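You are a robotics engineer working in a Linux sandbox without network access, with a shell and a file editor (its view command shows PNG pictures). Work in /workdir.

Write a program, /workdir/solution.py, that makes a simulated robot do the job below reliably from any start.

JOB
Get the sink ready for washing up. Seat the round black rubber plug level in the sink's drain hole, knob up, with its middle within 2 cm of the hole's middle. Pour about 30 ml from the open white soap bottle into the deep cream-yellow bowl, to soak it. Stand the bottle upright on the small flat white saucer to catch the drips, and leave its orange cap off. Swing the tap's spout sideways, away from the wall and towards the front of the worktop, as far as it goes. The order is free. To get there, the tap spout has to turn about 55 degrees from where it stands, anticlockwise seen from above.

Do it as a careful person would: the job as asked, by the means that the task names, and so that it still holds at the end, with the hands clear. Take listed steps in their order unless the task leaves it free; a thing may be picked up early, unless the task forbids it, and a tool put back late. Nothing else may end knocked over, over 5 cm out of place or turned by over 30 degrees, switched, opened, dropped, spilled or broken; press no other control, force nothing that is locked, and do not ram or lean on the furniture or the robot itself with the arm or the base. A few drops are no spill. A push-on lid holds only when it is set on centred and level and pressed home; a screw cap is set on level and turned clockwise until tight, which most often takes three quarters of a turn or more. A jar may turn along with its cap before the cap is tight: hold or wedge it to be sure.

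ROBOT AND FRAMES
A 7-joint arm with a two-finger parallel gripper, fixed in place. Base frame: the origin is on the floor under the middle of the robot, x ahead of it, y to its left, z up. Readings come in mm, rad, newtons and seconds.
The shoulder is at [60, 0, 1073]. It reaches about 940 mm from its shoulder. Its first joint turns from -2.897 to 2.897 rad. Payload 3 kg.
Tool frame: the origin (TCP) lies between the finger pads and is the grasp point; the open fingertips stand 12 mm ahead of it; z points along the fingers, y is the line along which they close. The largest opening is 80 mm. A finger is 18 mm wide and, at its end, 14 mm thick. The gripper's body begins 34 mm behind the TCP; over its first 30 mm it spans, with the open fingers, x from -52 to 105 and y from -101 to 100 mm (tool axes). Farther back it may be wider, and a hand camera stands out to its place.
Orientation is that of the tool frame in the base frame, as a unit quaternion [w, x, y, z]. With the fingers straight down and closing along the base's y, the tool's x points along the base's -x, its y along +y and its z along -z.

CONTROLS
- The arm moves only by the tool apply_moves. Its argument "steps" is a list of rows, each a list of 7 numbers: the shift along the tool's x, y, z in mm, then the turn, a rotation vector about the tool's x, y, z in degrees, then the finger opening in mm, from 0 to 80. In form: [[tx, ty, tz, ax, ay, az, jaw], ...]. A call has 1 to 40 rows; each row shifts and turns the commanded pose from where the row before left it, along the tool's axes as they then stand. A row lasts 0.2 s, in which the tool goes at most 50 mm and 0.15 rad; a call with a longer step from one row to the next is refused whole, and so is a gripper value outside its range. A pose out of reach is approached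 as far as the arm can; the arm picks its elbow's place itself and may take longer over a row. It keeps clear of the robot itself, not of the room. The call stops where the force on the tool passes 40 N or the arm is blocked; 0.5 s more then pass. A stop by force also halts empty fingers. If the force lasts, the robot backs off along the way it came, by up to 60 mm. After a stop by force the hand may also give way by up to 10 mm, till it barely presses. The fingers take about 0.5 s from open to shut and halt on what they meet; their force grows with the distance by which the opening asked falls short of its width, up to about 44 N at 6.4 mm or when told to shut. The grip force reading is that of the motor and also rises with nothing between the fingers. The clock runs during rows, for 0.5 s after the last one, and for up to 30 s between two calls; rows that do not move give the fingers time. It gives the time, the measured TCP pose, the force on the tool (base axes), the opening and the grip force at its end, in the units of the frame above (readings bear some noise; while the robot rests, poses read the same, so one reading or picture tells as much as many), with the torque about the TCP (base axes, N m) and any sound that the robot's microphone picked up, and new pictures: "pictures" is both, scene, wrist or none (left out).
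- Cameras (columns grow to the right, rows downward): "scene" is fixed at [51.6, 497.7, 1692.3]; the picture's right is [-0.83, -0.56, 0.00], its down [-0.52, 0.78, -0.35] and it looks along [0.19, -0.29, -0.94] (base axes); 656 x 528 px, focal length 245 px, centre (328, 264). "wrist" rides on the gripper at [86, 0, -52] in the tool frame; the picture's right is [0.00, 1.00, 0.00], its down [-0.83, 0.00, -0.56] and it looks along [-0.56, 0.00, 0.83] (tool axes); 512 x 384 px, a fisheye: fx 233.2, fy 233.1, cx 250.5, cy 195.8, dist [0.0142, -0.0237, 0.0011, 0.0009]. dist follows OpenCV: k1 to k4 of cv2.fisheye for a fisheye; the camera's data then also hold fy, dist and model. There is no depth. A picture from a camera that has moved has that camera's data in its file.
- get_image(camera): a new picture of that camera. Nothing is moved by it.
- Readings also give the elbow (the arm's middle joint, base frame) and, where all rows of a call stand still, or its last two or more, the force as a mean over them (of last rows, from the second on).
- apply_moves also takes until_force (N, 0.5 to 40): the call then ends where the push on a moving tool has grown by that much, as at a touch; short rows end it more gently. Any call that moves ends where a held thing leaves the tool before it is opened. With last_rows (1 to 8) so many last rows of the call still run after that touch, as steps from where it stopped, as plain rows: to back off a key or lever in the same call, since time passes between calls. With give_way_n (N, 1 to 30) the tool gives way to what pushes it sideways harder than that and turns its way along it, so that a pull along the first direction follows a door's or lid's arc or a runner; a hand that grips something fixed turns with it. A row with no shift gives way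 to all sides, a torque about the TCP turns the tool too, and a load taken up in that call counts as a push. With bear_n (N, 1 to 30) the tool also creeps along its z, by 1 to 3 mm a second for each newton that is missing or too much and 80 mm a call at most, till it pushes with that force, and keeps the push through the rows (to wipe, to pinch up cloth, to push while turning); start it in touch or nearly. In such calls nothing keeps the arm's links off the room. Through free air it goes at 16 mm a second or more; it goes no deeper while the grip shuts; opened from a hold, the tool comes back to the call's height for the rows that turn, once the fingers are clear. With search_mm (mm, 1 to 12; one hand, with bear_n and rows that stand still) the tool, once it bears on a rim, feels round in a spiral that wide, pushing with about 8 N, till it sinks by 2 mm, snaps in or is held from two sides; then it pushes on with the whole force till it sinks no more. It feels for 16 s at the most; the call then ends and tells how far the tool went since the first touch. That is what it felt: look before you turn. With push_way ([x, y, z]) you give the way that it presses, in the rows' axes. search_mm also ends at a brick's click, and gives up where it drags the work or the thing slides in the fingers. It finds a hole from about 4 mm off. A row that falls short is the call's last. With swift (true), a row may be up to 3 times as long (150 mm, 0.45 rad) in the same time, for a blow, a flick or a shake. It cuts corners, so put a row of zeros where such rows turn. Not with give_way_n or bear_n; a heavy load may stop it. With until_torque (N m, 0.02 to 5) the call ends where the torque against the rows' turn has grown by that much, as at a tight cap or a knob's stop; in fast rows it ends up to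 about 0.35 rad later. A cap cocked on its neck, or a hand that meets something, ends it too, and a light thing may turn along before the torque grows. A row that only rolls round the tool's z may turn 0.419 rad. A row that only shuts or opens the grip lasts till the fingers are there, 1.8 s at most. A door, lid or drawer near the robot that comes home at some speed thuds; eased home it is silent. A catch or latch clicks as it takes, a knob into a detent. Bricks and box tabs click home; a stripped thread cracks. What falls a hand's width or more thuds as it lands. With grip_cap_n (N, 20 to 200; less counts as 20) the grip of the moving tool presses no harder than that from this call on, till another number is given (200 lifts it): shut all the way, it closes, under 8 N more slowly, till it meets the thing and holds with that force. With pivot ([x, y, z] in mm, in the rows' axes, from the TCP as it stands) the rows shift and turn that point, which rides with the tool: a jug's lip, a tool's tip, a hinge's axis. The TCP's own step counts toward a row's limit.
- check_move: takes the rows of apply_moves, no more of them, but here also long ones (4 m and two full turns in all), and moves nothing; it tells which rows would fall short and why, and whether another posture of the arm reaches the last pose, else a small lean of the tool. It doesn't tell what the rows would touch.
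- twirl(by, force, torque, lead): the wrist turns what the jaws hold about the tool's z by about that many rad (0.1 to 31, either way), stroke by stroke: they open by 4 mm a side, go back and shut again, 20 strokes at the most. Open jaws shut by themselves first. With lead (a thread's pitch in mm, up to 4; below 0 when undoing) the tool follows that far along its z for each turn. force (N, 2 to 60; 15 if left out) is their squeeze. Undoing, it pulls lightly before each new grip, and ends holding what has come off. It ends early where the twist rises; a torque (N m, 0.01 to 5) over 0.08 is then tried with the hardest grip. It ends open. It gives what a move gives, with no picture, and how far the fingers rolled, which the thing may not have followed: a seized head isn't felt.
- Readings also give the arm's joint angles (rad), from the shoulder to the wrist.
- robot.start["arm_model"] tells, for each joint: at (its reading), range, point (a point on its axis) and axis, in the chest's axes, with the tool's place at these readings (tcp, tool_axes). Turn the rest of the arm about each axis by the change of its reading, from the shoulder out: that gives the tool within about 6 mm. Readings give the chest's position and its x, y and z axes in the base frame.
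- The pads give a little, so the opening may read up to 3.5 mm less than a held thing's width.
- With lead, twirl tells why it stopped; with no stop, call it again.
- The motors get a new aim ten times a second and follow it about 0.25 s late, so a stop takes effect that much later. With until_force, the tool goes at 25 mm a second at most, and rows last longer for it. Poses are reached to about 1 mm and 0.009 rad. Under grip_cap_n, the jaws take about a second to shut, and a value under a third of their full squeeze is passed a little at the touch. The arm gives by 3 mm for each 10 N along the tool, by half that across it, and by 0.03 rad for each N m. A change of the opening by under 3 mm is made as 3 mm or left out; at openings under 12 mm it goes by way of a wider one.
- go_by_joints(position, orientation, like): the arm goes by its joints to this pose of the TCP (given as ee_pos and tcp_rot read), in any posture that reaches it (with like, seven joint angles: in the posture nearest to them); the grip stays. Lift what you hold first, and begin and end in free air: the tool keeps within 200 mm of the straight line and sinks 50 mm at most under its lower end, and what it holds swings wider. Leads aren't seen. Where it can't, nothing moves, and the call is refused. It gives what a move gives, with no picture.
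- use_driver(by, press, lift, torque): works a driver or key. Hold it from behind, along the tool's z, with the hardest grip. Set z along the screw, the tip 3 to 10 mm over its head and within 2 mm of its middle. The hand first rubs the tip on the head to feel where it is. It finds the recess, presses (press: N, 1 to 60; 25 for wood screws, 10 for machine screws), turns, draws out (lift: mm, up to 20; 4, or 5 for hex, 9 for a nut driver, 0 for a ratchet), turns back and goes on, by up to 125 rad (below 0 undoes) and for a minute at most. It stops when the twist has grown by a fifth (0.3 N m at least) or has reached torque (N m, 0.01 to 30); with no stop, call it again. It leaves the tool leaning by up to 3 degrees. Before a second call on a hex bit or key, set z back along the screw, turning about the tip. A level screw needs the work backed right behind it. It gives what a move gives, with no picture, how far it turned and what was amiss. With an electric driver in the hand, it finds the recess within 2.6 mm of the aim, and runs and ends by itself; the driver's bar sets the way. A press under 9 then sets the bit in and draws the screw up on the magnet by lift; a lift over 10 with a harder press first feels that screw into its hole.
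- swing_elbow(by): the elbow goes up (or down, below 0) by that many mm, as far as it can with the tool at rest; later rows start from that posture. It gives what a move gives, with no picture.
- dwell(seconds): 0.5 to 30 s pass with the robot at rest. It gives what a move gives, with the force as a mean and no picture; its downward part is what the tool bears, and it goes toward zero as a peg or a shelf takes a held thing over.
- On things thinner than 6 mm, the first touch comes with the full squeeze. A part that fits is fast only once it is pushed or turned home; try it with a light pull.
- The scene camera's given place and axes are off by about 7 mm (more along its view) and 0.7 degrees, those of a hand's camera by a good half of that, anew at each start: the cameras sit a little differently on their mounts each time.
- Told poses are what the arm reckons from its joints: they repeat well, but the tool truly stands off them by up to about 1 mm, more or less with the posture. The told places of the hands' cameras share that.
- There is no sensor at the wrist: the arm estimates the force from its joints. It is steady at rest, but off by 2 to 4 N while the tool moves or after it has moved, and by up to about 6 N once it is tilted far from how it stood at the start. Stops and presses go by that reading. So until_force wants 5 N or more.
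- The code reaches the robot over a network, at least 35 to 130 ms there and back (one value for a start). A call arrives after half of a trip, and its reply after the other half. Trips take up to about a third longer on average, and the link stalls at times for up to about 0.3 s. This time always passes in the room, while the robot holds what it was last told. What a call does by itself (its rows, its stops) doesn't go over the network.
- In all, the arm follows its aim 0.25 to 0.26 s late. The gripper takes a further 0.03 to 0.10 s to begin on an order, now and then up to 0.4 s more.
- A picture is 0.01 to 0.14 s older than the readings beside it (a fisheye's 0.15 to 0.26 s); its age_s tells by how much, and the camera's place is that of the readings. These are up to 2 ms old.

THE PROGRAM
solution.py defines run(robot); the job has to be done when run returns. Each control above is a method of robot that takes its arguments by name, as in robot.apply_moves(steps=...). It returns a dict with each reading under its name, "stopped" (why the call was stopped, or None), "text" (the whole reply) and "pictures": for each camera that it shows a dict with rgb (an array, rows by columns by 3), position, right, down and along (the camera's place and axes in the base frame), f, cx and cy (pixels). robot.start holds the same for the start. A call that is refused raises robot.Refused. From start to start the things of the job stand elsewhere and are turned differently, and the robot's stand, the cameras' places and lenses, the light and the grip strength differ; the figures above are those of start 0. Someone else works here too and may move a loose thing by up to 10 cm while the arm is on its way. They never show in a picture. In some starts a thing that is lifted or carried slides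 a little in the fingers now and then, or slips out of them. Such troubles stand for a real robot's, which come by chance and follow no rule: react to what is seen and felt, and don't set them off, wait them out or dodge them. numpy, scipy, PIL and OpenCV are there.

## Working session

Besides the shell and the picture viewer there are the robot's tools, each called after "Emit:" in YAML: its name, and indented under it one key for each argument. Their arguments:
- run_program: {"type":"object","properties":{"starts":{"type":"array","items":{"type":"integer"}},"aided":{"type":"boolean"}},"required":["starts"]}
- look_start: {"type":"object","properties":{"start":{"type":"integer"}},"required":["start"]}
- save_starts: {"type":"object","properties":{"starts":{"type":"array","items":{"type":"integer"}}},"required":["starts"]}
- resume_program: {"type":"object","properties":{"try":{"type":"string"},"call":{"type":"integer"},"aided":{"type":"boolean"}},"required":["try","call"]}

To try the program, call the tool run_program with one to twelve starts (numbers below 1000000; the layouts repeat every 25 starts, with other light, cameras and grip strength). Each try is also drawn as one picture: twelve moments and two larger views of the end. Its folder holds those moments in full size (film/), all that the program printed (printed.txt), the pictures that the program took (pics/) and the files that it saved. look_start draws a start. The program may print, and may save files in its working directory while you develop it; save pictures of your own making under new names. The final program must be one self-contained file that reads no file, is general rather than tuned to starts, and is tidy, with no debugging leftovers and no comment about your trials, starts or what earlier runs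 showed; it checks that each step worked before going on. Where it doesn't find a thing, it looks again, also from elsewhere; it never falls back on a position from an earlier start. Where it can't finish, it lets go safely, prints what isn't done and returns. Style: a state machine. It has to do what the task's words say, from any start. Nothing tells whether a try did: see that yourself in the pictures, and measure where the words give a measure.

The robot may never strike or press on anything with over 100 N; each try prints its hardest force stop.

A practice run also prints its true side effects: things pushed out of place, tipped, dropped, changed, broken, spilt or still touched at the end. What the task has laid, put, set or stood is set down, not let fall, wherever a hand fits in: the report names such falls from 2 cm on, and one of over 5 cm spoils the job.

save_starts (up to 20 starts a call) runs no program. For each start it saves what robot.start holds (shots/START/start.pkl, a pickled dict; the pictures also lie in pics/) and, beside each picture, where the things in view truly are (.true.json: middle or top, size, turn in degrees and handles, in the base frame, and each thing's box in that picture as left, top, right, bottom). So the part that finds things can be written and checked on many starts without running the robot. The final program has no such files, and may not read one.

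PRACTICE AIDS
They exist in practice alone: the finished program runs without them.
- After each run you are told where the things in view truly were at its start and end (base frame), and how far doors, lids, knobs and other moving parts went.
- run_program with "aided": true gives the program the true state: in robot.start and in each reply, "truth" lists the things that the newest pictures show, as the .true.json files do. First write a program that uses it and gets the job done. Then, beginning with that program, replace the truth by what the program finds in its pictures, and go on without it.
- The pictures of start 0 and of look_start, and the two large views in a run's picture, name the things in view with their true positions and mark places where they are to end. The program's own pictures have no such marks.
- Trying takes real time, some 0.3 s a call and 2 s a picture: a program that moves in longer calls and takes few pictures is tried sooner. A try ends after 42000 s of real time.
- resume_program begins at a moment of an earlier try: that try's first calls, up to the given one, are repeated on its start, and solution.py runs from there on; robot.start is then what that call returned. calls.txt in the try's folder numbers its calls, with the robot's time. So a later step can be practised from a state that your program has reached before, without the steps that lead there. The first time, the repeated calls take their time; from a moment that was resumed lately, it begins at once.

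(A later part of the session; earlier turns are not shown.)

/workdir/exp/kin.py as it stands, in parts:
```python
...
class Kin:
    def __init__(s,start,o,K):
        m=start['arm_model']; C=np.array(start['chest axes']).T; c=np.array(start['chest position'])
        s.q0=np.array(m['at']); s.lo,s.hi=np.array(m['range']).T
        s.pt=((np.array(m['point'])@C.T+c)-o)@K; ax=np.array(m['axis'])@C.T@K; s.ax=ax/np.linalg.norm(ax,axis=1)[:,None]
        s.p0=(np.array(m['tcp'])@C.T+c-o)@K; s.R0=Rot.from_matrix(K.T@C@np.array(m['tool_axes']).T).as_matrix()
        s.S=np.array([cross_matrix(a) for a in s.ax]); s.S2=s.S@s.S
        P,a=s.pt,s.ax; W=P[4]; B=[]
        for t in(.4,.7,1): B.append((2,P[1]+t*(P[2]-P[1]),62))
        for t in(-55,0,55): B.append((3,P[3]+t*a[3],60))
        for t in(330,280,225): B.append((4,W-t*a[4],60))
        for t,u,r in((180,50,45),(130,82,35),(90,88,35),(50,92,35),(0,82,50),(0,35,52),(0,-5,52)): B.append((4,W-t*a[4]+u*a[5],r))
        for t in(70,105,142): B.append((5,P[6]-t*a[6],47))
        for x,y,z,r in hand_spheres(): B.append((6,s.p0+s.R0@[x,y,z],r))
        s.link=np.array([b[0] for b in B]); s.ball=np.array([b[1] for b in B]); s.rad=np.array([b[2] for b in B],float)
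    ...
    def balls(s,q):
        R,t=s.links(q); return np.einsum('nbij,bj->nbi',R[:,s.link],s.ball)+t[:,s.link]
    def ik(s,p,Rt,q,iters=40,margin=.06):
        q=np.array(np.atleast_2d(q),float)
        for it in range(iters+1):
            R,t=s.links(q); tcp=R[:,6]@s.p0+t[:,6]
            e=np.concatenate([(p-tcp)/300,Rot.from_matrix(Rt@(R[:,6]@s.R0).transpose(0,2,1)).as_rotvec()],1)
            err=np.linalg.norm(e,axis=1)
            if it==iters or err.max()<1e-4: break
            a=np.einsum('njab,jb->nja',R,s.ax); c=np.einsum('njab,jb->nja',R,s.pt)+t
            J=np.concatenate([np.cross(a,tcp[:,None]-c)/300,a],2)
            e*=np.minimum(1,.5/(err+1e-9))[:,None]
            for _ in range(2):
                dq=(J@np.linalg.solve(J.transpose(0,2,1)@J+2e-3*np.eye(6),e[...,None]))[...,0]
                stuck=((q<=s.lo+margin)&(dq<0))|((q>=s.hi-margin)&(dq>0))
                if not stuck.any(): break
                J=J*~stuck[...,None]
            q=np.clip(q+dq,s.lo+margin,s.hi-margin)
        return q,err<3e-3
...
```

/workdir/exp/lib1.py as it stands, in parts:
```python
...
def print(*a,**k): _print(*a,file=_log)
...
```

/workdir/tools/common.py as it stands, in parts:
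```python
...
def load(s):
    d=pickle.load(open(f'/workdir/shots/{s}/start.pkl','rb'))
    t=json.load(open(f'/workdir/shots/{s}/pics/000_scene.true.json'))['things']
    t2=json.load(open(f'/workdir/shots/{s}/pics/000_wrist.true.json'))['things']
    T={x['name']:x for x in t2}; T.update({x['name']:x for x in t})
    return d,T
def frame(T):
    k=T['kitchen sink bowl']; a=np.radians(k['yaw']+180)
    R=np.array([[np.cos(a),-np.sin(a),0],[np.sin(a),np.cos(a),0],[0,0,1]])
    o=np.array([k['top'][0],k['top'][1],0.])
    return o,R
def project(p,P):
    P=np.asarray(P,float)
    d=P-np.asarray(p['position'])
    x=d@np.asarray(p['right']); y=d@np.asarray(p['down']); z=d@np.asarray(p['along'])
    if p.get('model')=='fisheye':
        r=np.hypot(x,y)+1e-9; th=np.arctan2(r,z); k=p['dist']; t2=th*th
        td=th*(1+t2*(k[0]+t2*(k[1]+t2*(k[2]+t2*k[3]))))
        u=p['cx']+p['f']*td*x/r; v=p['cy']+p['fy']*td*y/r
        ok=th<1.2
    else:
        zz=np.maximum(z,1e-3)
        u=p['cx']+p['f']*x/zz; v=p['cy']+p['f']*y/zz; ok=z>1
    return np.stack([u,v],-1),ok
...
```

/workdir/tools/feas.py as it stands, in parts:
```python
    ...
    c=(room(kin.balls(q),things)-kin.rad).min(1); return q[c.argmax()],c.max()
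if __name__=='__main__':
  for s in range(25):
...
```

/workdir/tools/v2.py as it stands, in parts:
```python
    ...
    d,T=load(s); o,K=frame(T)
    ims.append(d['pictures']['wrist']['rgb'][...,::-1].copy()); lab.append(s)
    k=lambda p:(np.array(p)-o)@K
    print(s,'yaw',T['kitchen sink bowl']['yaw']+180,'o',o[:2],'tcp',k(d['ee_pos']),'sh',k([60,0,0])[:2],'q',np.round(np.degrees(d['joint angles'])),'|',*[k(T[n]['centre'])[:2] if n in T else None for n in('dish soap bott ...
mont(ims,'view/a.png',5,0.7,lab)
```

View /workdir/view/a.png

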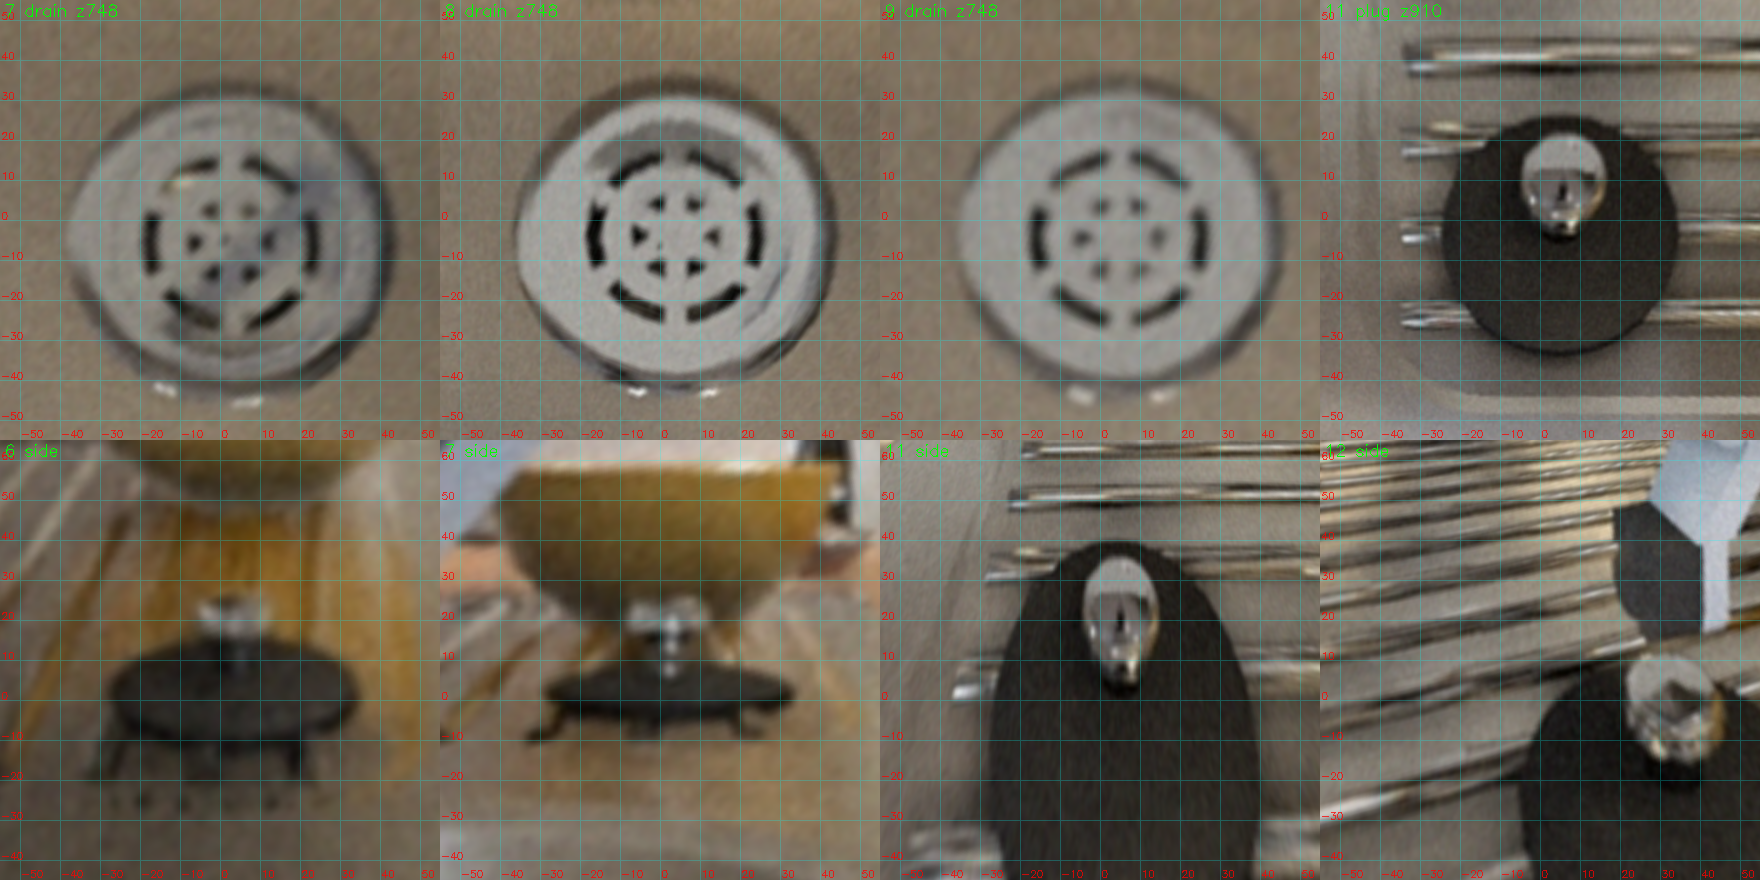

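```bash
mkdir -p /workdir/src; cd /workdir
cat > src/a_head.py <<'E'
"""Gets the sink ready for washing up: soap into the bowl, bottle onto the saucer, plug in, spout round.

All places are in the sink's frame, which is found in the pictures: its origin lies on the floor under the
drain, x points to the wall, y away from the drainer and z up. Lengths are in mm and poses are 4 x 4 matrices.
The pose of a loose thing is that of the middle of its foot; a grip is the tool's pose in the thing's frame.
"""
import cv2
import numpy as np
from numpy.linalg import inv, norm
from scipy.optimize import least_squares
from scipy.spatial.transform import Rotation

X, Y, Z = np.eye(3)

# The kitchen.
WORKTOP, PLATE, BASIN_FLOOR = 900.0, 902.0, 749.0
FRONT, WALL = -250.0, 355.0
PLATE_X, PLATE_Y = (-195.0, 235.0), (-590.0, 205.0)
TAP = np.array([175.0, -176.0, 0.0])
SPOUT_HEIGHT, SPOUT_RANGE = 1107.0, (105.0, 190.0)
LEVER = [((175, -176, 930), (130, -215, 988), 22), ((130, -215, 998), (88, -251, 1003), 10),
         ((88, -251, 1003), (60, -274, 975), 10)]
CUPBOARDS = [((-25, -520, 1510), (400, 440, 2000)), ((-150, -1700, 1500), (400, -1000, 2000))]
KETTLE = ((221.0, -865.0, WORKTOP), 105, 250)

# The loose things, as stacks of (radius, height).
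OUTLINES = {'bottle': [(30, 128), (20, 188)], 'bowl': [(70, 59)], 'saucer': [(62, 24)],
            'plug': [(32, 9), (11, 27)], 'cap': [(19, 16)]}
MOUTH_HEIGHT, MOUTH_RADIUS = 188.0, 14.0


class Setback(Exception):
    """A step did not go as planned."""


E
cat > src/b_geom.py <<'E'
# ---------------------------------------------------------------------------------------------- geometry

def pose(rotation, position):
    """Poses from rotation matrices and positions."""
    rotation, position = np.asarray(rotation, float), np.asarray(position, float)
    result = np.tile(np.eye(4), np.broadcast_shapes(rotation.shape[:-2], position.shape[:-1]) + (1, 1))
    result[..., :3, :3], result[..., :3, 3] = rotation, position
    return result


def vectors(x, y, z):
    return np.stack(np.broadcast_arrays(x, y, z), -1).astype(float)


def shift(x=0.0, y=0.0, z=0.0):
    return pose(np.eye(3), vectors(x, y, z))


def rotation_by(rotvec):
    rotvec = np.asarray(rotvec, float)
    return Rotation.from_rotvec(rotvec.reshape(-1, 3)).as_matrix().reshape(rotvec.shape + (3,))


def rotvec_of(poses):
    return Rotation.from_matrix(poses[..., :3, :3].reshape(-1, 3, 3)).as_rotvec().reshape(poses.shape[:-2] + (3,))


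def turn(axis, degrees):
    return pose(rotation_by(np.multiply.outer(np.radians(degrees), axis)), np.zeros(3))


def lean(tilt, roll=0.0):
    """The fingers lean from straight down towards x; the camera trails at roll 0 and leads at roll 180."""
    return turn(Y, 180 - np.asarray(tilt)) @ turn(Z, roll)


def upright(place, heading=0.0):
    return pose(np.eye(3), place) @ turn(Z, heading)


def place_of(poses):
    return poses[..., :3, 3]


def heading_of(one):
    return np.degrees(np.arctan2(one[1, 0], one[0, 0]))


def transform(poses, points):
    return points @ poses[..., :3, :3].swapaxes(-1, -2) + poses[..., None, :3, 3]


def combinations(*choices):
    return [grid.ravel() for grid in np.meshgrid(*choices, indexing='ij')]


def stack(keys):
    """Routes [..., key, 4, 4] from a list of their key poses."""
    return np.stack(np.broadcast_arrays(*keys), -3)


def interpolate(keys, step, angle, carried=np.eye(4)):
    """Fills routes with poses so that a frame carried along goes at most step mm and angle degrees at a time."""
    filled = []
    for k in range(1, keys.shape[-3]):
        a, b = keys[..., k - 1, :, :], keys[..., k, :, :]
        way, rotvec = place_of(b) - place_of(a), rotvec_of(inv(a) @ b)
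        swing = norm(np.cross(rotvec, place_of(carried)), axis=-1)
        count = np.maximum((norm(way, axis=-1) + swing) / step, np.degrees(norm(rotvec, axis=-1)) / angle)
        count = max(1, int(np.ceil(count.max())))
        filled += [pose(a[..., :3, :3] @ rotation_by(rotvec * part), place_of(a) + way * part) @ carried
                   for part in np.arange(1, count + 1) / count]
    return stack(filled)


def rod_distance(points, a, b, radius):
    a, way = np.asarray(a, float), np.subtract(b, a)
    along = np.clip((points - a) @ way / (way @ way), 0, 1)
    return norm(points - a - along[..., None] * way, axis=-1) - radius


def outside(excess):
    """Signed distance to a box, from how far a point exceeds it in each direction."""
    return norm(np.maximum(excess, 0), axis=-1) + np.minimum(excess.max(-1), 0)


def drum_distance(points, foot, radius, height):
    off = points - foot
    return outside(np.stack([np.hypot(off[..., 0], off[..., 1]) - radius, off[..., 2] - height], -1))


E
cat > src/c_plan.py <<'E'
# ---------------------------------------------------------------------------------------------- planning

class Room:
    """What stands where, and how far points are from it."""

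    def __init__(self):
        self.frame = np.eye(4)
        self.things = {}
        self.spout = None
        self.mast = None

    def spout_rods(self, heading):
        way = place_of(turn(Z, heading) @ shift(x=1))
        return [(TAP + 1100 * Z, TAP + 170 * way + 1108 * Z, 13),
                (TAP + 172 * way + 1105 * Z, TAP + 184 * way + 992 * Z, 13)]

    def distance(self, points, without=None):
        height = points[..., 2]
        inside = 60 - outside(np.abs(points[..., :2] - (5, 0)) - (85, 90))
        basin = np.minimum(outside(np.stack([inside, height - PLATE], -1)), height - BASIN_FLOOR)
        worktop = outside(np.stack([FRONT - points[..., 0], height - PLATE], -1))
        rods = LEVER + [(TAP + 900 * Z, TAP + 975 * Z, 24), (TAP + 975 * Z, TAP + 1095 * Z, 16)]
        if without != 'spout' and self.spout is not None:
            rods = rods + self.spout_rods(self.spout)
        distances = [np.maximum(worktop, basin), WALL - points[..., 0], drum_distance(points, *KETTLE),
                     norm(points - place_of(inv(self.frame) @ self.mast), axis=-1) - 50]
        distances += [outside(np.maximum(low - points, points - high)) for low, high in CUPBOARDS]
        distances += [rod_distance(points, *rod) for rod in rods]
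        distances += [drum_distance(points, place, *drum) for name, place in self.things.items()
                      for drum in OUTLINES[name] if name != without]
        return np.min(distances, 0)


def hand_balls(jaw):
    """Balls (x, y, z, radius) that fill the hand, its camera and its fingers."""
    palm = [(0, y, z, r) for y in np.linspace(-80, 80, 7) for z, r in ((-56, 22), (-78, 30))]
    flange = [(0, 0, -110, 45), (0, 0, -140, 46), (0, 45, -122, 30), (0, 70, -120, 22)]
    camera = [(90, 0, -58, 24), (90, 14, -58, 20), (90, -14, -58, 20), (60, 0, -80, 16), (40, 0, -92, 16)]
    fingers = [(0, side * (jaw / 2 + out), z, r) for side in (-1, 1)
               for out, z, r in ((7, 2, 9), (8, -12, 10), (14, -28, 13))]
    return np.array(palm + flange + camera + fingers, float)


LOAD_BALLS = {'bottle': np.array([(0, 0, z, r) for z, r in ((32, 24), (65, 24), (100, 24), (135, 20), (172, 11))], float),
              'plug': np.array([(20 * np.cos(a), 20 * np.sin(a), 12, 8) for a in np.arange(6) * np.pi / 3])}


class Planner:
    """Rates many moves at once by how well they keep off the room and off the joints' ends."""

    EFFORT = np.array([2, 2, 2, 1.5, 0.8, 0.8, 0.5]) * 0.15

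    def __init__(self, start, room):
        self.room = room
        self.random = np.random.default_rng(0)
        model = start['arm_model']
        self.chest = pose(np.transpose(start['chest axes']), start['chest position'])
        self.rest, (self.low, self.high) = np.array(model['at']), np.transpose(model['range'])
        self.points, self.axes = np.array(model['point']), np.array(model['axis'])
        self.axes /= norm(self.axes, axis=1, keepdims=True)
        self.rest_tool = pose(Rotation.from_matrix(np.transpose(model['tool_axes'])).as_matrix(), model['tcp'])
        p, a = self.points, self.axes
        balls = [(2, p[1] + t * (p[2] - p[1]), 62) for t in (0.4, 0.7, 1)]
        balls += [(3, p[3] + t * a[3], 60) for t in (-55, 0, 55)]
        balls += [(4, p[4] - back * a[4] + aside * a[5], r) for back, aside, r in (
            (330, 0, 60), (280, 0, 60), (225, 0, 60), (180, 50, 45), (130, 82, 35), (90, 88, 35), (50, 92, 35),
            (0, 82, 50), (0, 35, 52), (0, -5, 52))]
        balls += [(5, p[6] - back * a[6], 47) for back in (70, 105, 142)]
        self.ball_links, self.ball_places, self.ball_radii = (np.array(column) for column in zip(*balls))

    def links(self, q):
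        link, links = inv(self.room.frame) @ self.chest, []
        for point, axis, angle in zip(self.points, self.axes, (q - self.rest).T):
            rotation = rotation_by(angle[:, None] * axis)
            link = link @ pose(rotation, point - rotation @ point)
            links.append(link)
        return stack(links)

    def tool(self, q):
        return self.links(q)[:, 6] @ self.rest_tool

    def solve(self, goals, q, rounds):
        """The postures next to q that reach the goals, and which of them do."""
        for left in range(rounds, -1, -1):
            links = self.links(q)
            tool = links[:, 6] @ self.rest_tool
            miss = np.hstack([(place_of(goals) - place_of(tool)) / 300,
                              rotvec_of(goals[..., :3, :3] @ tool[:, :3, :3].swapaxes(1, 2))])
            size = norm(miss, axis=1)
            if not left:
                return q, size < 0.01
            axes = np.einsum('njab,jb->nja', links[..., :3, :3], self.axes)
            points = np.einsum('njab,jb->nja', links[..., :3, :3], self.points) + place_of(links)
            slopes = np.concatenate([np.cross(axes, place_of(tool)[:, None] - points) / 300, axes], 2)
            miss *= np.minimum(1, 0.5 / (size + 1e-9))[:, None]
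            change = slopes @ np.linalg.solve(slopes.swapaxes(1, 2) @ slopes + 2e-3 * np.eye(6), miss[..., None])
            q = np.clip(q + change[..., 0], self.low, self.high)

    def postures(self, goals, count):
        """Up to count postures for each goal, with the numbers of their goals."""
        which = np.repeat(np.arange(len(goals)), count)
        middle, span = (self.low + self.high) / 2, (self.high - self.low) / 2
        seeds = middle + span * self.random.uniform(-1, 1, (len(which), 7)) * (0.5, 0.4, 0.4, 0.5, 0.8, 0.7, 0.9)
        q, reached = self.solve(goals[which], seeds, 30)
        return q[reached], which[reached]

    def balls(self, q, jaw):
        links = self.links(q)
        arm, hand = links[:, self.ball_links], hand_balls(jaw)
        arm = np.einsum('nbij,bj->nbi', arm[..., :3, :3], self.ball_places) + place_of(arm)
        centres = np.hstack([arm, transform(links[:, 6] @ self.rest_tool, hand[:, :3])])
        return centres, np.r_[self.ball_radii, hand[:, 3]]

    def risk(self, q, jaw, name=None, load=None):
        """How tight postures are; the thing named is no obstacle, and is carried along if its poses are given."""
        centres, radii = self.balls(q, jaw)
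        if load is not None:
            centres = np.hstack([centres, transform(load, LOAD_BALLS[name][:, :3])])
            radii = np.r_[radii, LOAD_BALLS[name][:, 3]]
        gaps = np.hstack([self.room.distance(centres, name) - radii,
                          100 * (np.minimum(q - self.low, self.high - q) - 0.04)])
        return np.where(gaps.min(1) > 2, 10 * np.exp(-np.maximum(gaps, 0) / 9).sum(1), np.inf)

    def follow(self, q, paths, jaw, name=None, grips=None):
        """The cost of taking the tool along paths, and the postures at their ends."""
        q, effort, worst = q.copy(), np.zeros(len(q)), np.zeros(len(q))
        for goals in paths.swapaxes(0, 1):
            on = np.isfinite(worst)
            if not on.any():
                break
            new, reached = self.solve(goals[on], q[on], 3)
            risk = self.risk(new, jaw, name, None if grips is None else goals[on] @ inv(grips[on]))
            worst[on] = np.maximum(worst[on], np.where(reached, risk, np.inf))
            effort[on] += norm((new - q[on]) * self.EFFORT, axis=1)
            q[on] = new
        return worst + effort, q

    def detour(self, q, goal, jaw):
        """Postures that lead from q to goal, by the best of many ways through one posture in between."""
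        spread = np.linspace(0, 0.8, 150)[:, None] * self.random.normal(size=(150, 7))
        vias = np.clip((q + goal) / 2 + spread, self.low + 0.2, self.high - 0.2)
        part = np.linspace(0, 1, 12)[1:, None, None]
        ways = np.concatenate([q + part * (vias - q), vias + part * (goal - vias)])
        cost = self.risk(ways.reshape(-1, 7), jaw).reshape(ways.shape[:2]).max(0)
        cost += norm((vias - q) * self.EFFORT, axis=1) + norm((goal - vias) * self.EFFORT, axis=1)
        if not np.isfinite(cost.min()):
            raise Setback('no free way for the arm')
        corners = [q, vias[cost.argmin()], goal] if cost.argmin() else [q, goal]
        stops = []
        for a, b in zip(corners, corners[1:]):
            count = int(np.abs((b - a) * self.EFFORT).max() / 0.2) + 1
            stops += list(np.linspace(a, b, count + 1)[1:])
        return np.array(stops)

    def carry(self, q, grips, name, routes, release):
        """Costs [posture, route] of taking a held thing along routes, and the postures at their first keys."""
        shape = len(q), len(routes)
        q, grips = np.repeat(q, shape[1], 0), np.repeat(grips, shape[1], 0)
        routes = np.tile(routes, (shape[0], 1, 1, 1))
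        jaw = HELD_WIDTH[name]
        there = interpolate(lead_in(self.tool(q) @ inv(grips), routes[:, 0]), 60, 18, grips)
        cost, first = self.follow(q, there, jaw, name, grips)
        on = np.isfinite(cost)
        if on.any():
            more, q = self.follow(first[on], interpolate(routes[on], 50, 18, grips[on]), jaw, name, grips[on])
            if release:
                end = routes[on, -1] @ grips[on]
                away = interpolate(stack([end, end @ shift(z=-WITHDRAWAL)]), 50, 18)
                more += self.follow(q, away, OPENING[name], name)[0]
            cost[on] += more
        return cost.reshape(shape), first.reshape(shape + (7,))

    def pick(self, now, name, grips, tasks):
        """The heading, grip and posture for taking a thing up so that the tasks (routes, release) can follow."""
        heading, which = combinations(HEADINGS, np.arange(len(grips)))
        grips = grips[which]
        grasps = upright(self.room.things[name], heading) @ grips
        q, which = self.postures(grasps, max(6, 900 // len(grasps)))
        if len(q):
            backwards = approach(name, grasps[which])[:, ::-1]
            cost, hover = self.follow(q, interpolate(backwards, 30, 18), OPENING[name], name)
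            cost += self.risk(q, OPENING[name], name) + norm((hover - now) * self.EFFORT, axis=1)
            source = cheapest(cost, which, 2, 40)
            q, cost = q[source], cost[source]
        for routes, release in tasks:
            if not len(q):
                break
            more, first = self.carry(q, grips[which[source]], name, routes, release)
            more = (cost[:, None] + more).ravel()
            best = cheapest(more, np.repeat(source, len(routes)), 2, 16)
            q, cost, source = first.reshape(-1, 7)[best], more[best], source[best // len(routes)]
        if not len(q):
            return None
        return heading[which[source[0]]], grips[which[source[0]]], hover[source[0]], cost[0]


def cheapest(costs, groups, each, count):
    """The numbers of the lowest finite costs, with only so many from each group."""
    chosen, taken = [], {}
    for index in np.argsort(costs)[:np.isfinite(costs).sum()]:
        taken[groups[index]] = taken.get(groups[index], 0) + 1
        if taken[groups[index]] <= each:
            chosen.append(index)
    return np.array(chosen[:count], int)


# ---------------------------------------------------------------------------------------------- grips and routes

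HEADINGS = np.arange(-180.0, 180.0, 15.0)
OPENING = {'bottle': 80.0, 'plug': 50.0}
HELD_WIDTH = {'bottle': 60.0, 'plug': 20.0}
WITHDRAWAL = 110.0
CARRY_HEIGHTS = (978.0, 1030.0)
SAUCER_FLOOR = 6.0


def grips_at(height, tilts, rolls):
    return shift(z=height) @ lean(*combinations(tilts, rolls))


WORKING_GRIPS = {'bottle': grips_at(103, [70], [180]), 'plug': grips_at(24, [0, 10, 20], [0, 180])}
FREEING_GRIPS = {'bottle': grips_at(177, [10, 25, 40, 55], [0, 180]), 'plug': grips_at(25, [15, 30, 45, 58], [180])}


def approach(name, grasps):
    """Key poses of the tool from a hover to the grasp."""
    far = grasps @ shift(z=-125)
    return stack([shift(z=90 if name == 'bottle' else 30) @ far, far, grasps @ shift(z=-55), grasps])


def lead_in(start, goal):
    """Key poses of a held thing that rises to the goal's height before it goes across."""
    rise = np.maximum(place_of(goal)[..., 2] - place_of(start)[..., 2], 0)
    return stack([start, shift(z=rise) @ start, goal])


def put_routes(place, heights):
    heading, height = combinations(HEADINGS, heights)
    return stack([upright(vectors(place[0], place[1], height), heading), upright(place + 12 * Z, heading)])


def drain_routes():
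    heading, x, y = combinations(HEADINGS, [-90, -50], [0, 40])
    return stack([upright(vectors(x, y, 975), heading), upright(vectors(x / 2, y / 2, 860), heading),
                  upright((0, 0, BASIN_FLOOR + 50), heading), upright((0, 0, BASIN_FLOOR + 8), heading)])


def pouring_pose(bowl, heading, side, tilt, foot=CARRY_HEIGHTS[0]):
    """The bottle's pose with its lip over the bowl, tilted towards a side of the hand's heading."""
    slope = np.radians(tilt)
    height = np.maximum(foot + MOUTH_HEIGHT * np.cos(slope) + 16 * np.sin(slope), bowl[2] + 105)
    lip = upright(vectors(bowl[0], bowl[1], height), heading + side) @ shift(x=12)
    return lip @ turn(Y, tilt) @ shift(-MOUTH_RADIUS, 0, -MOUTH_HEIGHT) @ turn(Z, -side)


POUR_HEADINGS, POUR_SIDES, POUR_FEET = combinations(HEADINGS, [-45.0, 45.0], CARRY_HEIGHTS)


def pour_routes(bowl):
    return stack([pouring_pose(bowl, POUR_HEADINGS, POUR_SIDES, 0, POUR_FEET)]
                 + [pouring_pose(bowl, POUR_HEADINGS, POUR_SIDES, tilt) for tilt in range(0, 97, 16)])


E
cat > tools/t_plan.py <<'E'
import sys,time; sys.path.insert(0,'tools')
from common import load,frame
exec(''.join(open(f'src/{n}.py').read() for n in('a_head','b_geom','c_plan')))
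np.set_printoptions(precision=0,suppress=True,linewidth=200)
NAMES={'bottle':'dish soap bottle','bowl':'yellow cereal bowl','saucer':'saucer','plug':'sink plug'}
def setup(s):
    d,T=load(s); o,K=frame(T); room=Room(); room.frame=pose(K,o); room.spout=135.; room.mast=pose(np.eye(3),d['pictures']['scene']['position'])
    for n,m in NAMES.items():
        if m in T: room.things[n]=(np.array([*T[m]['centre'][:2],T[m]['foot_top_z'][0]])-o)@K
    room.things['cap']=np.array([142,-502,902.])
    return d,room,Planner(d,room)
if __name__=='__main__':
  for s in map(int,sys.argv[1:]):
    d,room,P=setup(s); q=np.array(d['joint angles']); t=time.time()
    th=room.things
    r=P.pick(q,'bottle',WORKING_GRIPS['bottle'],[(pour_routes(th['bowl']),False),(put_routes(th['saucer']+6*Z,CARRY_HEIGHTS[:1]),True)])
    print(s,'bottle',th['bottle'][:2],None if r is None else (r[0],np.degrees(r[2]),round(r[3],1)),'%.1fs'%(time.time()-t),end=' | '); t=time.time()
    th['bottle']=th['saucer']+6*Z
    r=P.pick(q,'plug',WORKING_GRIPS['plug'],[(drain_routes(),True)])
    print('plug',th['plug'][:2],None if r is None else (r[0],np.round(r[1][:3,2]*100),np.sign(r[1][1,1]),round(r[3],1)),'%.1fs'%(time.time()-t),flush=True)
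E
export OMP_NUM_THREADS=1; (python3 tools/t_plan.py $(seq 0 12) > /tmp/a.txt 2>&1 &  python3 tools/t_plan.py $(seq 13 24) > /tmp/b.txt 2>&1; wait); cat /tmp/a.txt /tmp/b.txt | sed 's/np.float64//g; s/array//g'
```

```text
0 bottle [  22. -442.] None 4.5s | plug [  24. -253.] ((-15.0), ([ 17.,   0., -98.]), (1.0), (45.8)) 3.9s
1 bottle [ 144. -319.] None 2.3s | plug [-122. -280.] ((120.0), ([ 34.,   0., -94.]), (-1.0), (30.1)) 5.1s
2 bottle [ 136. -359.] None 2.3s | plug [  44. -252.] None 0.5s
3 bottle [  55. -482.] None 2.8s | plug [ -79. -297.] ((-150.0), ([ 34.,   0., -94.]), (-1.0), (30.1)) 5.0s
4 bottle [ 153. -260.] None 0.2s | plug [  21. -339.] ((15.0), ([ 17.,   0., -98.]), (1.0), (32.8)) 4.5s
5 bottle [ 134. -433.] None 3.3s | plug [ -40. -267.] ((0.0), ([ 17.,   0., -98.]), (1.0), (30.3)) 4.9s
6 bottle [ 141. -325.] None 1.8s | plug [  18. -330.] ((30.0), ([ 17.,   0., -98.]), (1.0), (40.2)) 4.4s
7 bottle [ 115. -409.] None 1.9s | plug [-163. -247.] ((-165.0), ([ 17.,   0., -98.]), (-1.0), (31.6)) 6.1s
8 bottle [  72. -385.] None 2.3s | plug [  78. -238.] None 0.2s
9 bottle [ -74. -247.] None 3.4s | plug [-143. -360.] ((150.0), ([ 17.,   0., -98.]), (-1.0), (31.8)) 5.3s
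10 bottle [ 154. -396.] None 3.1s | plug [ -95. -279.] ((135.0), ([ 34.,   0., -94.]), (-1.0), (31.4)) 5.1s
11 bottle [  48. -447.] None 3.0s | plug [-163. -254.] ((-120.0), ([ 34.,   0., -94.]), (-1.0), (30.3)) 5.0s
12 bottle [ 189. -302.] None 1.2s | plug [  22. -237.] ((-15.0), ([ 17.,   0., -98.]), (1.0), (41.3)) 3.4s
13 bottle [  37. -245.] None 2.6s | plug [  92. -368.] None 1.9s
14 bottle [  57. -424.] None 3.7s | plug [-142. -305.] ((-135.0), ([ 34.,   0., -94.]), (-1.0), (30.5)) 5.4s
15 bottle [   4. -368.] None 3.1s | plug [ -18. -254.] ((-15.0), ([ 17.,   0., -98.]), (1.0), (31.1)) 4.9s
16 bottle [ 118. -438.] None 2.4s | plug [ -18. -225.] ((-15.0), ([ 17.,   0., -98.]), (1.0), (31.1)) 4.5s
17 bottle [  74. -355.] None 3.8s | plug [ -51. -311.] ((-45.0), ([ 17.,   0., -98.]), (1.0), (31.4)) 5.0s
18 bottle [  48. -543.] None 4.8s | plug [ -74. -239.] ((120.0), ([ 17.,   0., -98.]), (-1.0), (32.2)) 5.3s
19 bottle [  51. -535.] None 4.4s | plug [  72. -427.] ((165.0), ([ 17.,   0., -98.]), (-1.0), (41.0)) 3.3s
20 bottle [ 180. -255.] None 0.2s | plug [ -35. -226.] ((-30.0), ([ 17.,   0., -98.]), (1.0), (30.3)) 4.5s
21 bottle [ 117. -393.] None 3.9s | plug [-124. -340.] ((90.0), ([ 34.,   0., -94.]), (-1.0), (30.2)) 5.0s
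22 bottle [ 175. -339.] None 1.8s | plug [  78. -335.] None 1.5s
23 bottle [ 175. -392.] None 2.8s | plug [ -72. -300.] ((90.0), ([ 34.,   0., -94.]), (-1.0), (30.4)) 4.9s
24 bottle [ 146. -366.] None 2.4s | plug [ -83. -343.] ((-60.0), ([ 17.,   0., -98.]), (1.0), (30.6)) 4.7s
```

```bash
cd /workdir; python3 - <<'E'
import re
s=open('src/c_plan.py').read()
old=s[s.index("    def risk(self, q"):s.index("    def detour(")]
new='''    def gaps(self, q, jaw, name=None, load=None):
        """The room left to each ball and joint. The thing named is no obstacle, and is carried at the poses load."""
        centres, radii = self.balls(q, jaw)
        if load is not None:
            centres = np.hstack([centres, transform(load, LOAD_BALLS[name][:, :3])])
            radii = np.r_[radii, LOAD_BALLS[name][:, 3]]
        return np.hstack([self.room.distance(centres, name) - radii,
                          100 * (np.minimum(q - self.low, self.high - q) - 0.04)])

    def follow(self, q, paths, jaw, name=None, grips=None):
        """The cost of taking the tool along paths, and the postures at their ends."""
        q, effort = q.copy(), np.zeros(len(q))
        least = self.gaps(q, jaw, name, None if grips is None else self.tool(q) @ inv(grips))
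        least = np.maximum(least, 2 * LEAST_GAP)
        for goals in paths.swapaxes(0, 1):
            on = least.min(1) > LEAST_GAP
            if not on.any():
                break
            new, reached = self.solve(goals[on], q[on], 3)
            gaps = self.gaps(new, jaw, name, None if grips is None else goals[on] @ inv(grips[on]))
            least[on] = np.minimum(least[on], gaps * reached[:, None])
            effort[on] += norm((new - q[on]) * self.EFFORT, axis=1)
            q[on] = new
        return risk(least) + effort, q

'''
s=s.replace(old,new)
s=s.replace("cost = self.risk(ways.reshape(-1, 7), jaw).reshape(ways.shape[:2]).max(0)","cost = risk(self.gaps(ways.reshape(-1, 7), jaw).reshape(ways.shape[:2] + (-1,)).min(0) / 2)")
s=s.replace("            cost += self.risk(q, OPENING[name], name) + norm((hover - now) * self.EFFORT, axis=1)\n","            cost += norm((hover - now) * self.EFFORT, axis=1)\n")
s=s.replace("interpolate(backwards, 30, 18)","interpolate(backwards, 30, 18)").replace("backwards = approach(name, grasps[which])[:, ::-1]","backwards = approach(name, grasps[which])[:, [3, 3, 2, 1, 0]]")
s=s.replace('''def cheapest(''','''def risk(gaps):
    return np.where(gaps.min(1) > LEAST_GAP, 10 * np.exp(-np.maximum(gaps, 0) / 8).sum(1), np.inf)


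def cheapest(''')
s=s.replace("class Planner:","LEAST_GAP = 2.0\n\n\nclass Planner:").replace("for a in np.arange(6) * np.pi / 3])}\n\n\nLEAST","for a in np.arange(6) * np.pi / 3])}\nLEAST")
open('src/c_plan.py','w').write(s)
s=open('src/a_head.py').read().replace("'saucer': [(62, 24)]","'saucer': [(62, 10)]"); open('src/a_head.py','w').write(s)
E
export OMP_NUM_THREADS=1; (python3 tools/t_plan.py $(seq 0 12) > /tmp/a.txt 2>&1 &  python3 tools/t_plan.py $(seq 13 24) > /tmp/b.txt 2>&1; wait); cat /tmp/a.txt /tmp/b.txt | sed 's/np.float64//g; s/array//g; s/[()]//g'
```

```text
0 bottle [  22. -442.] 90.0, [  5.,  37.,  -1.,  68.,  56., 120.,  58.], 8.5 4.7s | plug [  24. -253.] -15.0, [ 17.,   0., -98.], 1.0, 89.0 4.1s
1 bottle [ 144. -319.] 90.0, [ 13.,  47.,   9.,  55.,  58., 108.,  70.], 8.2 2.3s | plug [-122. -280.] 120.0, [ 34.,   0., -94.], -1.0, 69.8 5.6s
2 bottle [ 136. -359.] 75.0, [19., 33.,  1., 76., 67., 91., 68.], 7.7 2.5s | plug [  44. -252.] None 0.5s
3 bottle [  55. -482.] -75.0, [ -3.,   7.,  -8., 115., -84.,  57., -64.], 9.3 3.0s | plug [ -79. -297.] -165.0, [ 34.,   0., -94.], -1.0, 70.6 5.8s
4 bottle [ 153. -260.] None 0.2s | plug [  21. -339.] 105.0, [ 17.,   0., -98.], 1.0, 72.9 5.1s
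5 bottle [ 134. -433.] 75.0, [30., 19., -5., 98., 71., 86., 63.], 8.1 3.6s | plug [ -40. -267.] 30.0, [ 17.,   0., -98.], 1.0, 69.3 5.2s
6 bottle [ 141. -325.] 90.0, [ -8.,  37., -23.,  72.,  75., 112.,  62.], 7.9 1.9s | plug [  18. -330.] 105.0, [ 17.,   0., -98.], -1.0, 80.7 4.3s
7 bottle [ 115. -409.] 15.0, [-63.,  27., -20.,  90.,  94.,  51.,  74.], 8.3 2.0s | plug [-163. -247.] -150.0, [ 34.,   0., -94.], -1.0, 69.0 6.2s
8 bottle [  72. -385.] 45.0, [ 5., 30., -5., 82., 74., 83., 69.], 8.8 2.2s | plug [  78. -238.] None 0.2s
9 bottle [ -74. -247.] 75.0, [-57.,  20.,   8.,  95.,  53., 110.,  53.], 8.1 3.6s | plug [-143. -360.] 165.0, [ 34.,   0., -94.], -1.0, 69.4 5.5s
10 bottle [ 154. -396.] 75.0, [25., 27., -6., 87., 70., 92., 64.], 8.0 3.4s | plug [ -95. -279.] 135.0, [ 34.,   0., -94.], -1.0, 70.8 5.5s
11 bottle [  48. -447.] 60.0, [-5., 39.,  9., 68., 62., 94., 71.], 8.2 3.1s | plug [-163. -254.] -60.0, [ 17.,   0., -98.], 1.0, 69.2 5.3s
12 bottle [ 189. -302.] 75.0, [ 9., 46.,  7., 57., 62., 99., 73.], 8.3 1.3s | plug [  22. -237.] -15.0, [ 17.,   0., -98.], 1.0, 86.1 3.8s
13 bottle [  37. -245.] -30.0, [ 39., -18.,  20., 141., -94.,  38., -60.], 22.1 2.4s | plug [  92. -368.] None 1.9s
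14 bottle [  57. -424.] 75.0, [  3.,  39.,  -8.,  66.,  64., 115.,  62.], 7.9 3.6s | plug [-142. -305.] -60.0, [ 17.,   0., -98.], 1.0, 70.0 5.1s
15 bottle [   4. -368.] 30.0, [ 17.,   0., -20., 123.,  79.,  70.,  61.], 7.9 3.2s | plug [ -18. -254.] 30.0, [ 17.,   0., -98.], 1.0, 71.4 5.0s
16 bottle [ 118. -438.] 30.0, [-37.,  26., -15.,  89.,  81.,  76.,  69.], 8.0 2.5s | plug [ -18. -225.] 15.0, [ 17.,   0., -98.], 1.0, 70.9 4.9s
17 bottle [  74. -355.] 105.0, [-11.,  34.,  -9.,  74.,  63., 115.,  59.], 7.9 3.9s | plug [ -51. -311.] 90.0, [ 34.,   0., -94.], -1.0, 72.3 5.2s
18 bottle [  48. -543.] 60.0, [ -0.,  24.,  -6.,  90.,  65., 100.,  60.], 7.5 4.7s | plug [ -74. -239.] -180.0, [ 34.,   0., -94.], -1.0, 72.7 5.6s
19 bottle [  51. -535.] 75.0, [ 22.,  14., -11., 104.,  66.,  97.,  57.], 8.1 4.9s | plug [  72. -427.] 150.0, [ 17.,   0., -98.], -1.0, 82.0 3.8s
20 bottle [ 180. -255.] None 0.2s | plug [ -35. -226.] 15.0, [ 17.,   0., -98.], 1.0, 69.4 4.9s
21 bottle [ 117. -393.] 45.0, [ 36.,   2., -21., 121.,  81.,  68.,  62.], 7.6 4.1s | plug [-124. -340.] -60.0, [ 17.,   0., -98.], 1.0, 69.8 5.3s
22 bottle [ 175. -339.] 60.0, [22., 19., -4., 99., 75., 78., 65.], 7.9 1.8s | plug [  78. -335.] None 1.5s
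23 bottle [ 175. -392.] 60.0, [ 3., 35.,  5., 75., 66., 90., 70.], 7.6 2.7s | plug [ -72. -300.] 90.0, [ 34.,   0., -94.], -1.0, 70.5 5.2s
24 bottle [ 146. -366.] 60.0, [ 24.,  17., -10., 102.,  74.,  83.,  63.], 8.1 2.6s | plug [ -83. -343.] -30.0, [ 17.,   0., -98.], 1.0, 69.8 5.1s
```

```bash
cd /workdir; python3 - <<'E'
s=open('src/c_plan.py').read()
old=s[s.index("def drain_routes():"):s.index("def pouring_pose")]
new='''def drain_routes():
    heading, x, height = combinations(HEADINGS, [-95, -55], [925, 975])
    return stack([upright(vectors(x, -240, height), heading), upright(vectors(x, -20, 925), heading),
                  upright(vectors(x / 2, 0, 850), heading), upright((0, 0, BASIN_FLOOR + 50), heading),
                  upright((0, 0, BASIN_FLOOR + 12), heading)])


def free_routes(room, name):
    """Routes to the clearest spots on the drainer."""
    spots = vectors(*combinations(np.arange(-110, 60, 30), np.arange(-520, -260, 30), [PLATE]))
    others = [norm(spots - place, axis=1) - OUTLINES[other][0][0] for other, place in room.things.items() if other != name]
    clear = np.minimum(np.min(others + [norm(spots[:, :2] - LEVER[2][1][:2], axis=1)], 0), 150)
    best = np.argsort(-clear + 0.1 * norm(spots - room.things[name], axis=1))[:6:2]
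    return np.concatenate([put_routes(spots[k], [PLATE + 15, CARRY_HEIGHTS[0]]) for k in best])


'''
s=s.replace(old,new)
open('src/c_plan.py','w').write(s)
E
cat > tools/t_plan2.py <<'E'
import sys; sys.path.insert(0,'tools')
exec(open('tools/t_plan.py').read().split("if __name__")[0])
def classes(P,q,jaw,name,grip=None):
    c,r=P.balls(q,jaw)
    if grip is not None:
        c=np.hstack([c,transform(P.tool(q)@inv(grip),LOAD_BALLS[name][:,:3])]); r=np.r_[r,LOAD_BALLS[name][:,3]]
    o={'lever':min((rod_distance(c,*x)-r).min() for x in LEVER),'spout':min((rod_distance(c,*x)-r).min() for x in P.room.spout_rods(135))}
    for n,p in P.room.things.items():
        if n!=name: o[n]=min((drum_distance(c,p,*d)-r).min() for d in OUTLINES[n])
    o['room']=(P.room.distance(c[:,:-12],name)-r[:-12]).min(); o['jl']=np.degrees(np.minimum(q-P.low,P.high-q).min())
    return {k:int(v) for k,v in o.items() if v<25}
def track(P,q,path):
    Q=[]
    for g in path: q,_=P.solve(g[None],q,5); Q.append(q[0])
    return np.array(Q)
def show(P,name,r,tasks):
    if r is None: return 'None'
    h,G,q,c=r; out='h%d tilt%d roll%d c%.0f '%(h,np.degrees(np.arccos(-G[2,2])),0 if G[1,1]>0 else 180,c)
    Q=track(P,q[None],interpolate(approach(name,upright(P.room.things[name],h)@G),20,10)); out+=str(classes(P,Q,OPENING[name],name)); q=Q[-1:]
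    for routes,rel in tasks:
        cost,first=P.carry(q,G[None],name,routes,rel); k=cost[0].argmin()
        keys=np.concatenate([lead_in(P.tool(q)[0]@inv(G),routes[k,0]),routes[k,1:]])
        Q=track(P,q,interpolate(keys,20,10,G)); out+=' -> h%d %s '%(heading_of(routes[k,0]),place_of(routes[k,0]))+str(classes(P,Q,HELD_WIDTH[name],name,G)); q=first[:,k]
    P.end=place_of(routes[k,-1])-12*Z
    return out
for s in map(int,sys.argv[1:]):
    d,room,P=setup(s); q=np.array(d['joint angles']); th=room.things
    for name in('bottle','plug'):
        for again in range(2):
            tasks=[(pour_routes(th['bowl']),False),(put_routes(th['saucer']+6*Z,CARRY_HEIGHTS[:1]),True)] if name=='bottle' else [(drain_routes(),True)]
            r=P.pick(q,name,WORKING_GRIPS[name],tasks); print(s,name,th[name][:2],show(P,name,r,tasks),flush=True)
            if r is not None: break
            tasks=[(free_routes(room,name),True)]
            r=P.pick(q,name,FREEING_GRIPS[name],tasks); print(s,'   FREE',show(P,name,r,tasks),flush=True)
            if r is None: break
            th[name]=P.end
        th['bottle']=th['saucer']+6*Z
E
export OMP_NUM_THREADS=1; (python3 tools/t_plan2.py $(seq 0 12) > /tmp/a.txt 2>&1 &  python3 tools/t_plan2.py $(seq 13 24) > /tmp/b.txt 2>&1; wait); cat /tmp/a.txt /tmp/b.txt | sed "s/[':.]//g; s/  */ /g"
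```

```text
0 bottle [ 22 -442] h90 tilt70 roll180 c8 {} -> h120 [-110 -421 978] {} -> h29 [ -54 -759 978] {saucer 15}
0 plug [ 24 -253] h-30 tilt9 roll0 c75 {lever 19, room 19} -> h-45 [ -55 -240 975] {lever 4, spout 13, room 13, jl 24}
1 bottle [ 144 -319] h90 tilt70 roll180 c8 {} -> h120 [-114 -476 978] {bowl 24} -> h45 [-166 -740 978] {saucer 15}
1 plug [-122 -280] h-135 tilt9 roll180 c69 {} -> h15 [ -95 -240 975] {spout 22, room 18, jl 24}
2 bottle [ 136 -359] h75 tilt70 roll180 c8 {} -> h135 [-119 -415 978] {} -> h45 [-141 -772 978] {saucer 16}
2 plug [ 44 -252] h-30 tilt20 roll0 c106 {lever 13, room 13} -> h-45 [ -55 -240 925] {lever 13, spout 21, room 5, jl 18}
3 bottle [ 55 -482] h-75 tilt70 roll180 c9 {} -> h-105 [ -89 -490 978] {bowl 24} -> h-89 [-122 -915 978] {saucer 15}
3 plug [ -79 -297] h-45 tilt9 roll0 c67 {} -> h-45 [ -55 -240 975] {spout 13, room 13}
4 bottle [ 153 -260] None
4 FREE None
4 plug [ 21 -339] h105 tilt9 roll0 c70 {} -> h-45 [ -55 -240 975] {spout 13, room 13, jl 14}
5 bottle [ 134 -433] h75 tilt70 roll180 c8 {} -> h135 [ -47 -495 978] {} -> h45 [ -84 -831 978] {saucer 16}
5 plug [ -40 -267] h-45 tilt9 roll0 c66 {} -> h-45 [ -55 -240 975] {spout 13, room 13, jl 19}
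6 bottle [ 141 -325] h90 tilt70 roll180 c8 {} -> h105 [ 9 -490 978] {bowl 24} -> h15 [ -11 -910 978] {bowl 24, saucer 16}
6 plug [ 18 -330] h-135 tilt9 roll180 c75 {lever 23, room 23} -> h15 [ -95 -240 975] {spout 22, room 16, jl 24}
7 bottle [ 115 -409] h15 tilt70 roll180 c8 {} -> h29 [ -67 -505 978] {bowl 24} -> h-15 [ -45 -728 978] {bowl 24, saucer 15}
7 plug [-163 -247] h-150 tilt20 roll180 c69 {} -> h-105 [ -95 -240 925] {spout 9, room 9}
8 bottle [ 72 -385] h45 tilt70 roll180 c9 {} -> h74 [ -68 -366 978] {bowl 24} -> h15 [-103 -662 978] {saucer 15}
8 plug [ 78 -238] None
8 FREE None
9 bottle [ -74 -247] h75 tilt70 roll180 c8 {} -> h29 [ 2 -497 978] {bowl 24} -> h-29 [-155 -853 978] {bowl 24, saucer 15}
9 plug [-143 -360] h165 tilt20 roll180 c69 {} -> h-105 [ -95 -240 925] {spout 9, room 9}
10 bottle [ 154 -396] h75 tilt70 roll180 c8 {} -> h120 [ -41 -474 978] {} -> h59 [-134 -753 978] {saucer 16}
10 plug [ -95 -279] h-135 tilt9 roll180 c68 {} -> h15 [ -95 -240 925] {spout 22, room 16}
11 bottle [ 48 -447] h60 tilt70 roll180 c8 {} -> h120 [-135 -401 978] {} -> h0 [-146 -898 978] {saucer 15}
11 plug [-163 -254] h-75 tilt9 roll0 c66 {} -> h-45 [ -55 -240 975] {spout 13, room 13}
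12 bottle [ 189 -302] h75 tilt70 roll180 c8 {} -> h105 [ -92 -449 978] {} -> h0 [ -62 -907 978] {saucer 15}
12 plug [ 22 -237] h-30 tilt9 roll0 c69 {} -> h-45 [ -55 -240 975] {lever 16, spout 13, room 13}
13 bottle [ 37 -245] h-30 tilt70 roll180 c22 {} -> h-75 [ -61 -419 978] {lever 2} -> h-105 [-156 -659 978] {saucer 15}
13 plug [ 92 -368] h135 tilt9 roll0 c71 {bowl 16, room 16} -> h-45 [ -55 -240 975] {lever 14, spout 13, room 13}
14 bottle [ 57 -424] h75 tilt70 roll180 c8 {} -> h105 [-116 -459 978] {} -> h29 [ -98 -761 978] {saucer 15}
14 plug [-142 -305] h-90 tilt9 roll0 c67 {jl 20} -> h-45 [ -55 -240 975] {spout 13, room 13, jl 20}
15 bottle [ 4 -368] h30 tilt70 roll180 c8 {} -> h44 [-148 -498 978] {bowl 24} -> h0 [-196 -721 978] {saucer 15}
15 plug [ -18 -254] h-15 tilt9 roll0 c67 {} -> h-45 [ -55 -240 975] {spout 13, room 13}
16 bottle [ 118 -438] h30 tilt70 roll180 c8 {} -> h44 [-110 -490 978] {bowl 24} -> h15 [-145 -687 978] {bowl 24, saucer 15}
16 plug [ -18 -225] h-60 tilt9 roll0 c67 {} -> h-45 [ -55 -240 975] {spout 13, room 13}
17 bottle [ 74 -355] h105 tilt70 roll180 c8 {} -> h135 [ -64 -480 978] {} -> h45 [ -71 -858 978] {saucer 16}
17 plug [ -51 -311] h-45 tilt9 roll0 c67 {} -> h-45 [ -55 -240 975] {spout 13, room 13}
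18 bottle [ 48 -543] h60 tilt70 roll180 c8 {} -> h120 [-109 -450 978] {} -> h15 [ -85 -895 978] {saucer 15}
18 plug [ -74 -239] h-60 tilt9 roll180 c69 {} -> h15 [ -95 -240 975] {spout 22, room 16, jl 20}
19 bottle [ 51 -535] h75 tilt70 roll180 c8 {} -> h135 [-103 -508 978] {} -> h45 [ -17 -830 978] {saucer 16}
19 plug [ 72 -427] h-105 tilt9 roll180 c68 {} -> h15 [ -95 -240 975] {spout 22, room 15}
20 bottle [ 180 -255] None
20 FREE h60 tilt54 roll0 c8 {} -> h89 [ 40 -340 978] {lever 17}
20 bottle [ 40 -340] h75 tilt70 roll180 c9 {} -> h74 [ 7 -472 978] {bowl 24} -> h29 [ -25 -745 978] {bowl 24, saucer 15}
20 plug [ -35 -226] h-30 tilt9 roll0 c66 {} -> h-45 [ -55 -240 975] {spout 13, room 13, jl 22}
21 bottle [ 117 -393] h45 tilt70 roll180 c8 {} -> h105 [-129 -516 978] {} -> h15 [ -80 -842 978] {saucer 16}
21 plug [-124 -340] h-60 tilt9 roll0 c67 {jl 19} -> h-45 [ -55 -240 975] {spout 13, room 13, jl 20}
22 bottle [ 175 -339] h60 tilt70 roll180 c8 {} -> h105 [-128 -528 978] {} -> h15 [ -46 -862 978] {saucer 15}
22 plug [ 78 -335] h90 tilt9 roll0 c67 {} -> h-45 [ -55 -240 975] {lever 5, spout 13, room 13}
23 bottle [ 175 -392] h60 tilt70 roll180 c8 {} -> h105 [ -79 -477 978] {} -> h45 [ -27 -665 978] {saucer 15}
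23 plug [ -72 -300] h-60 tilt9 roll0 c66 {} -> h-45 [ -55 -240 975] {spout 13, room 13, jl 24}
24 bottle [ 146 -366] h60 tilt70 roll180 c8 {} -> h74 [ 14 -488 978] {bowl 24} -> h15 [-156 -878 978] {bowl 24, saucer 16}
24 plug [ -83 -343] h-60 tilt9 roll0 c66 {} -> h-45 [ -55 -240 975] {spout 13, room 13, jl 23}
```

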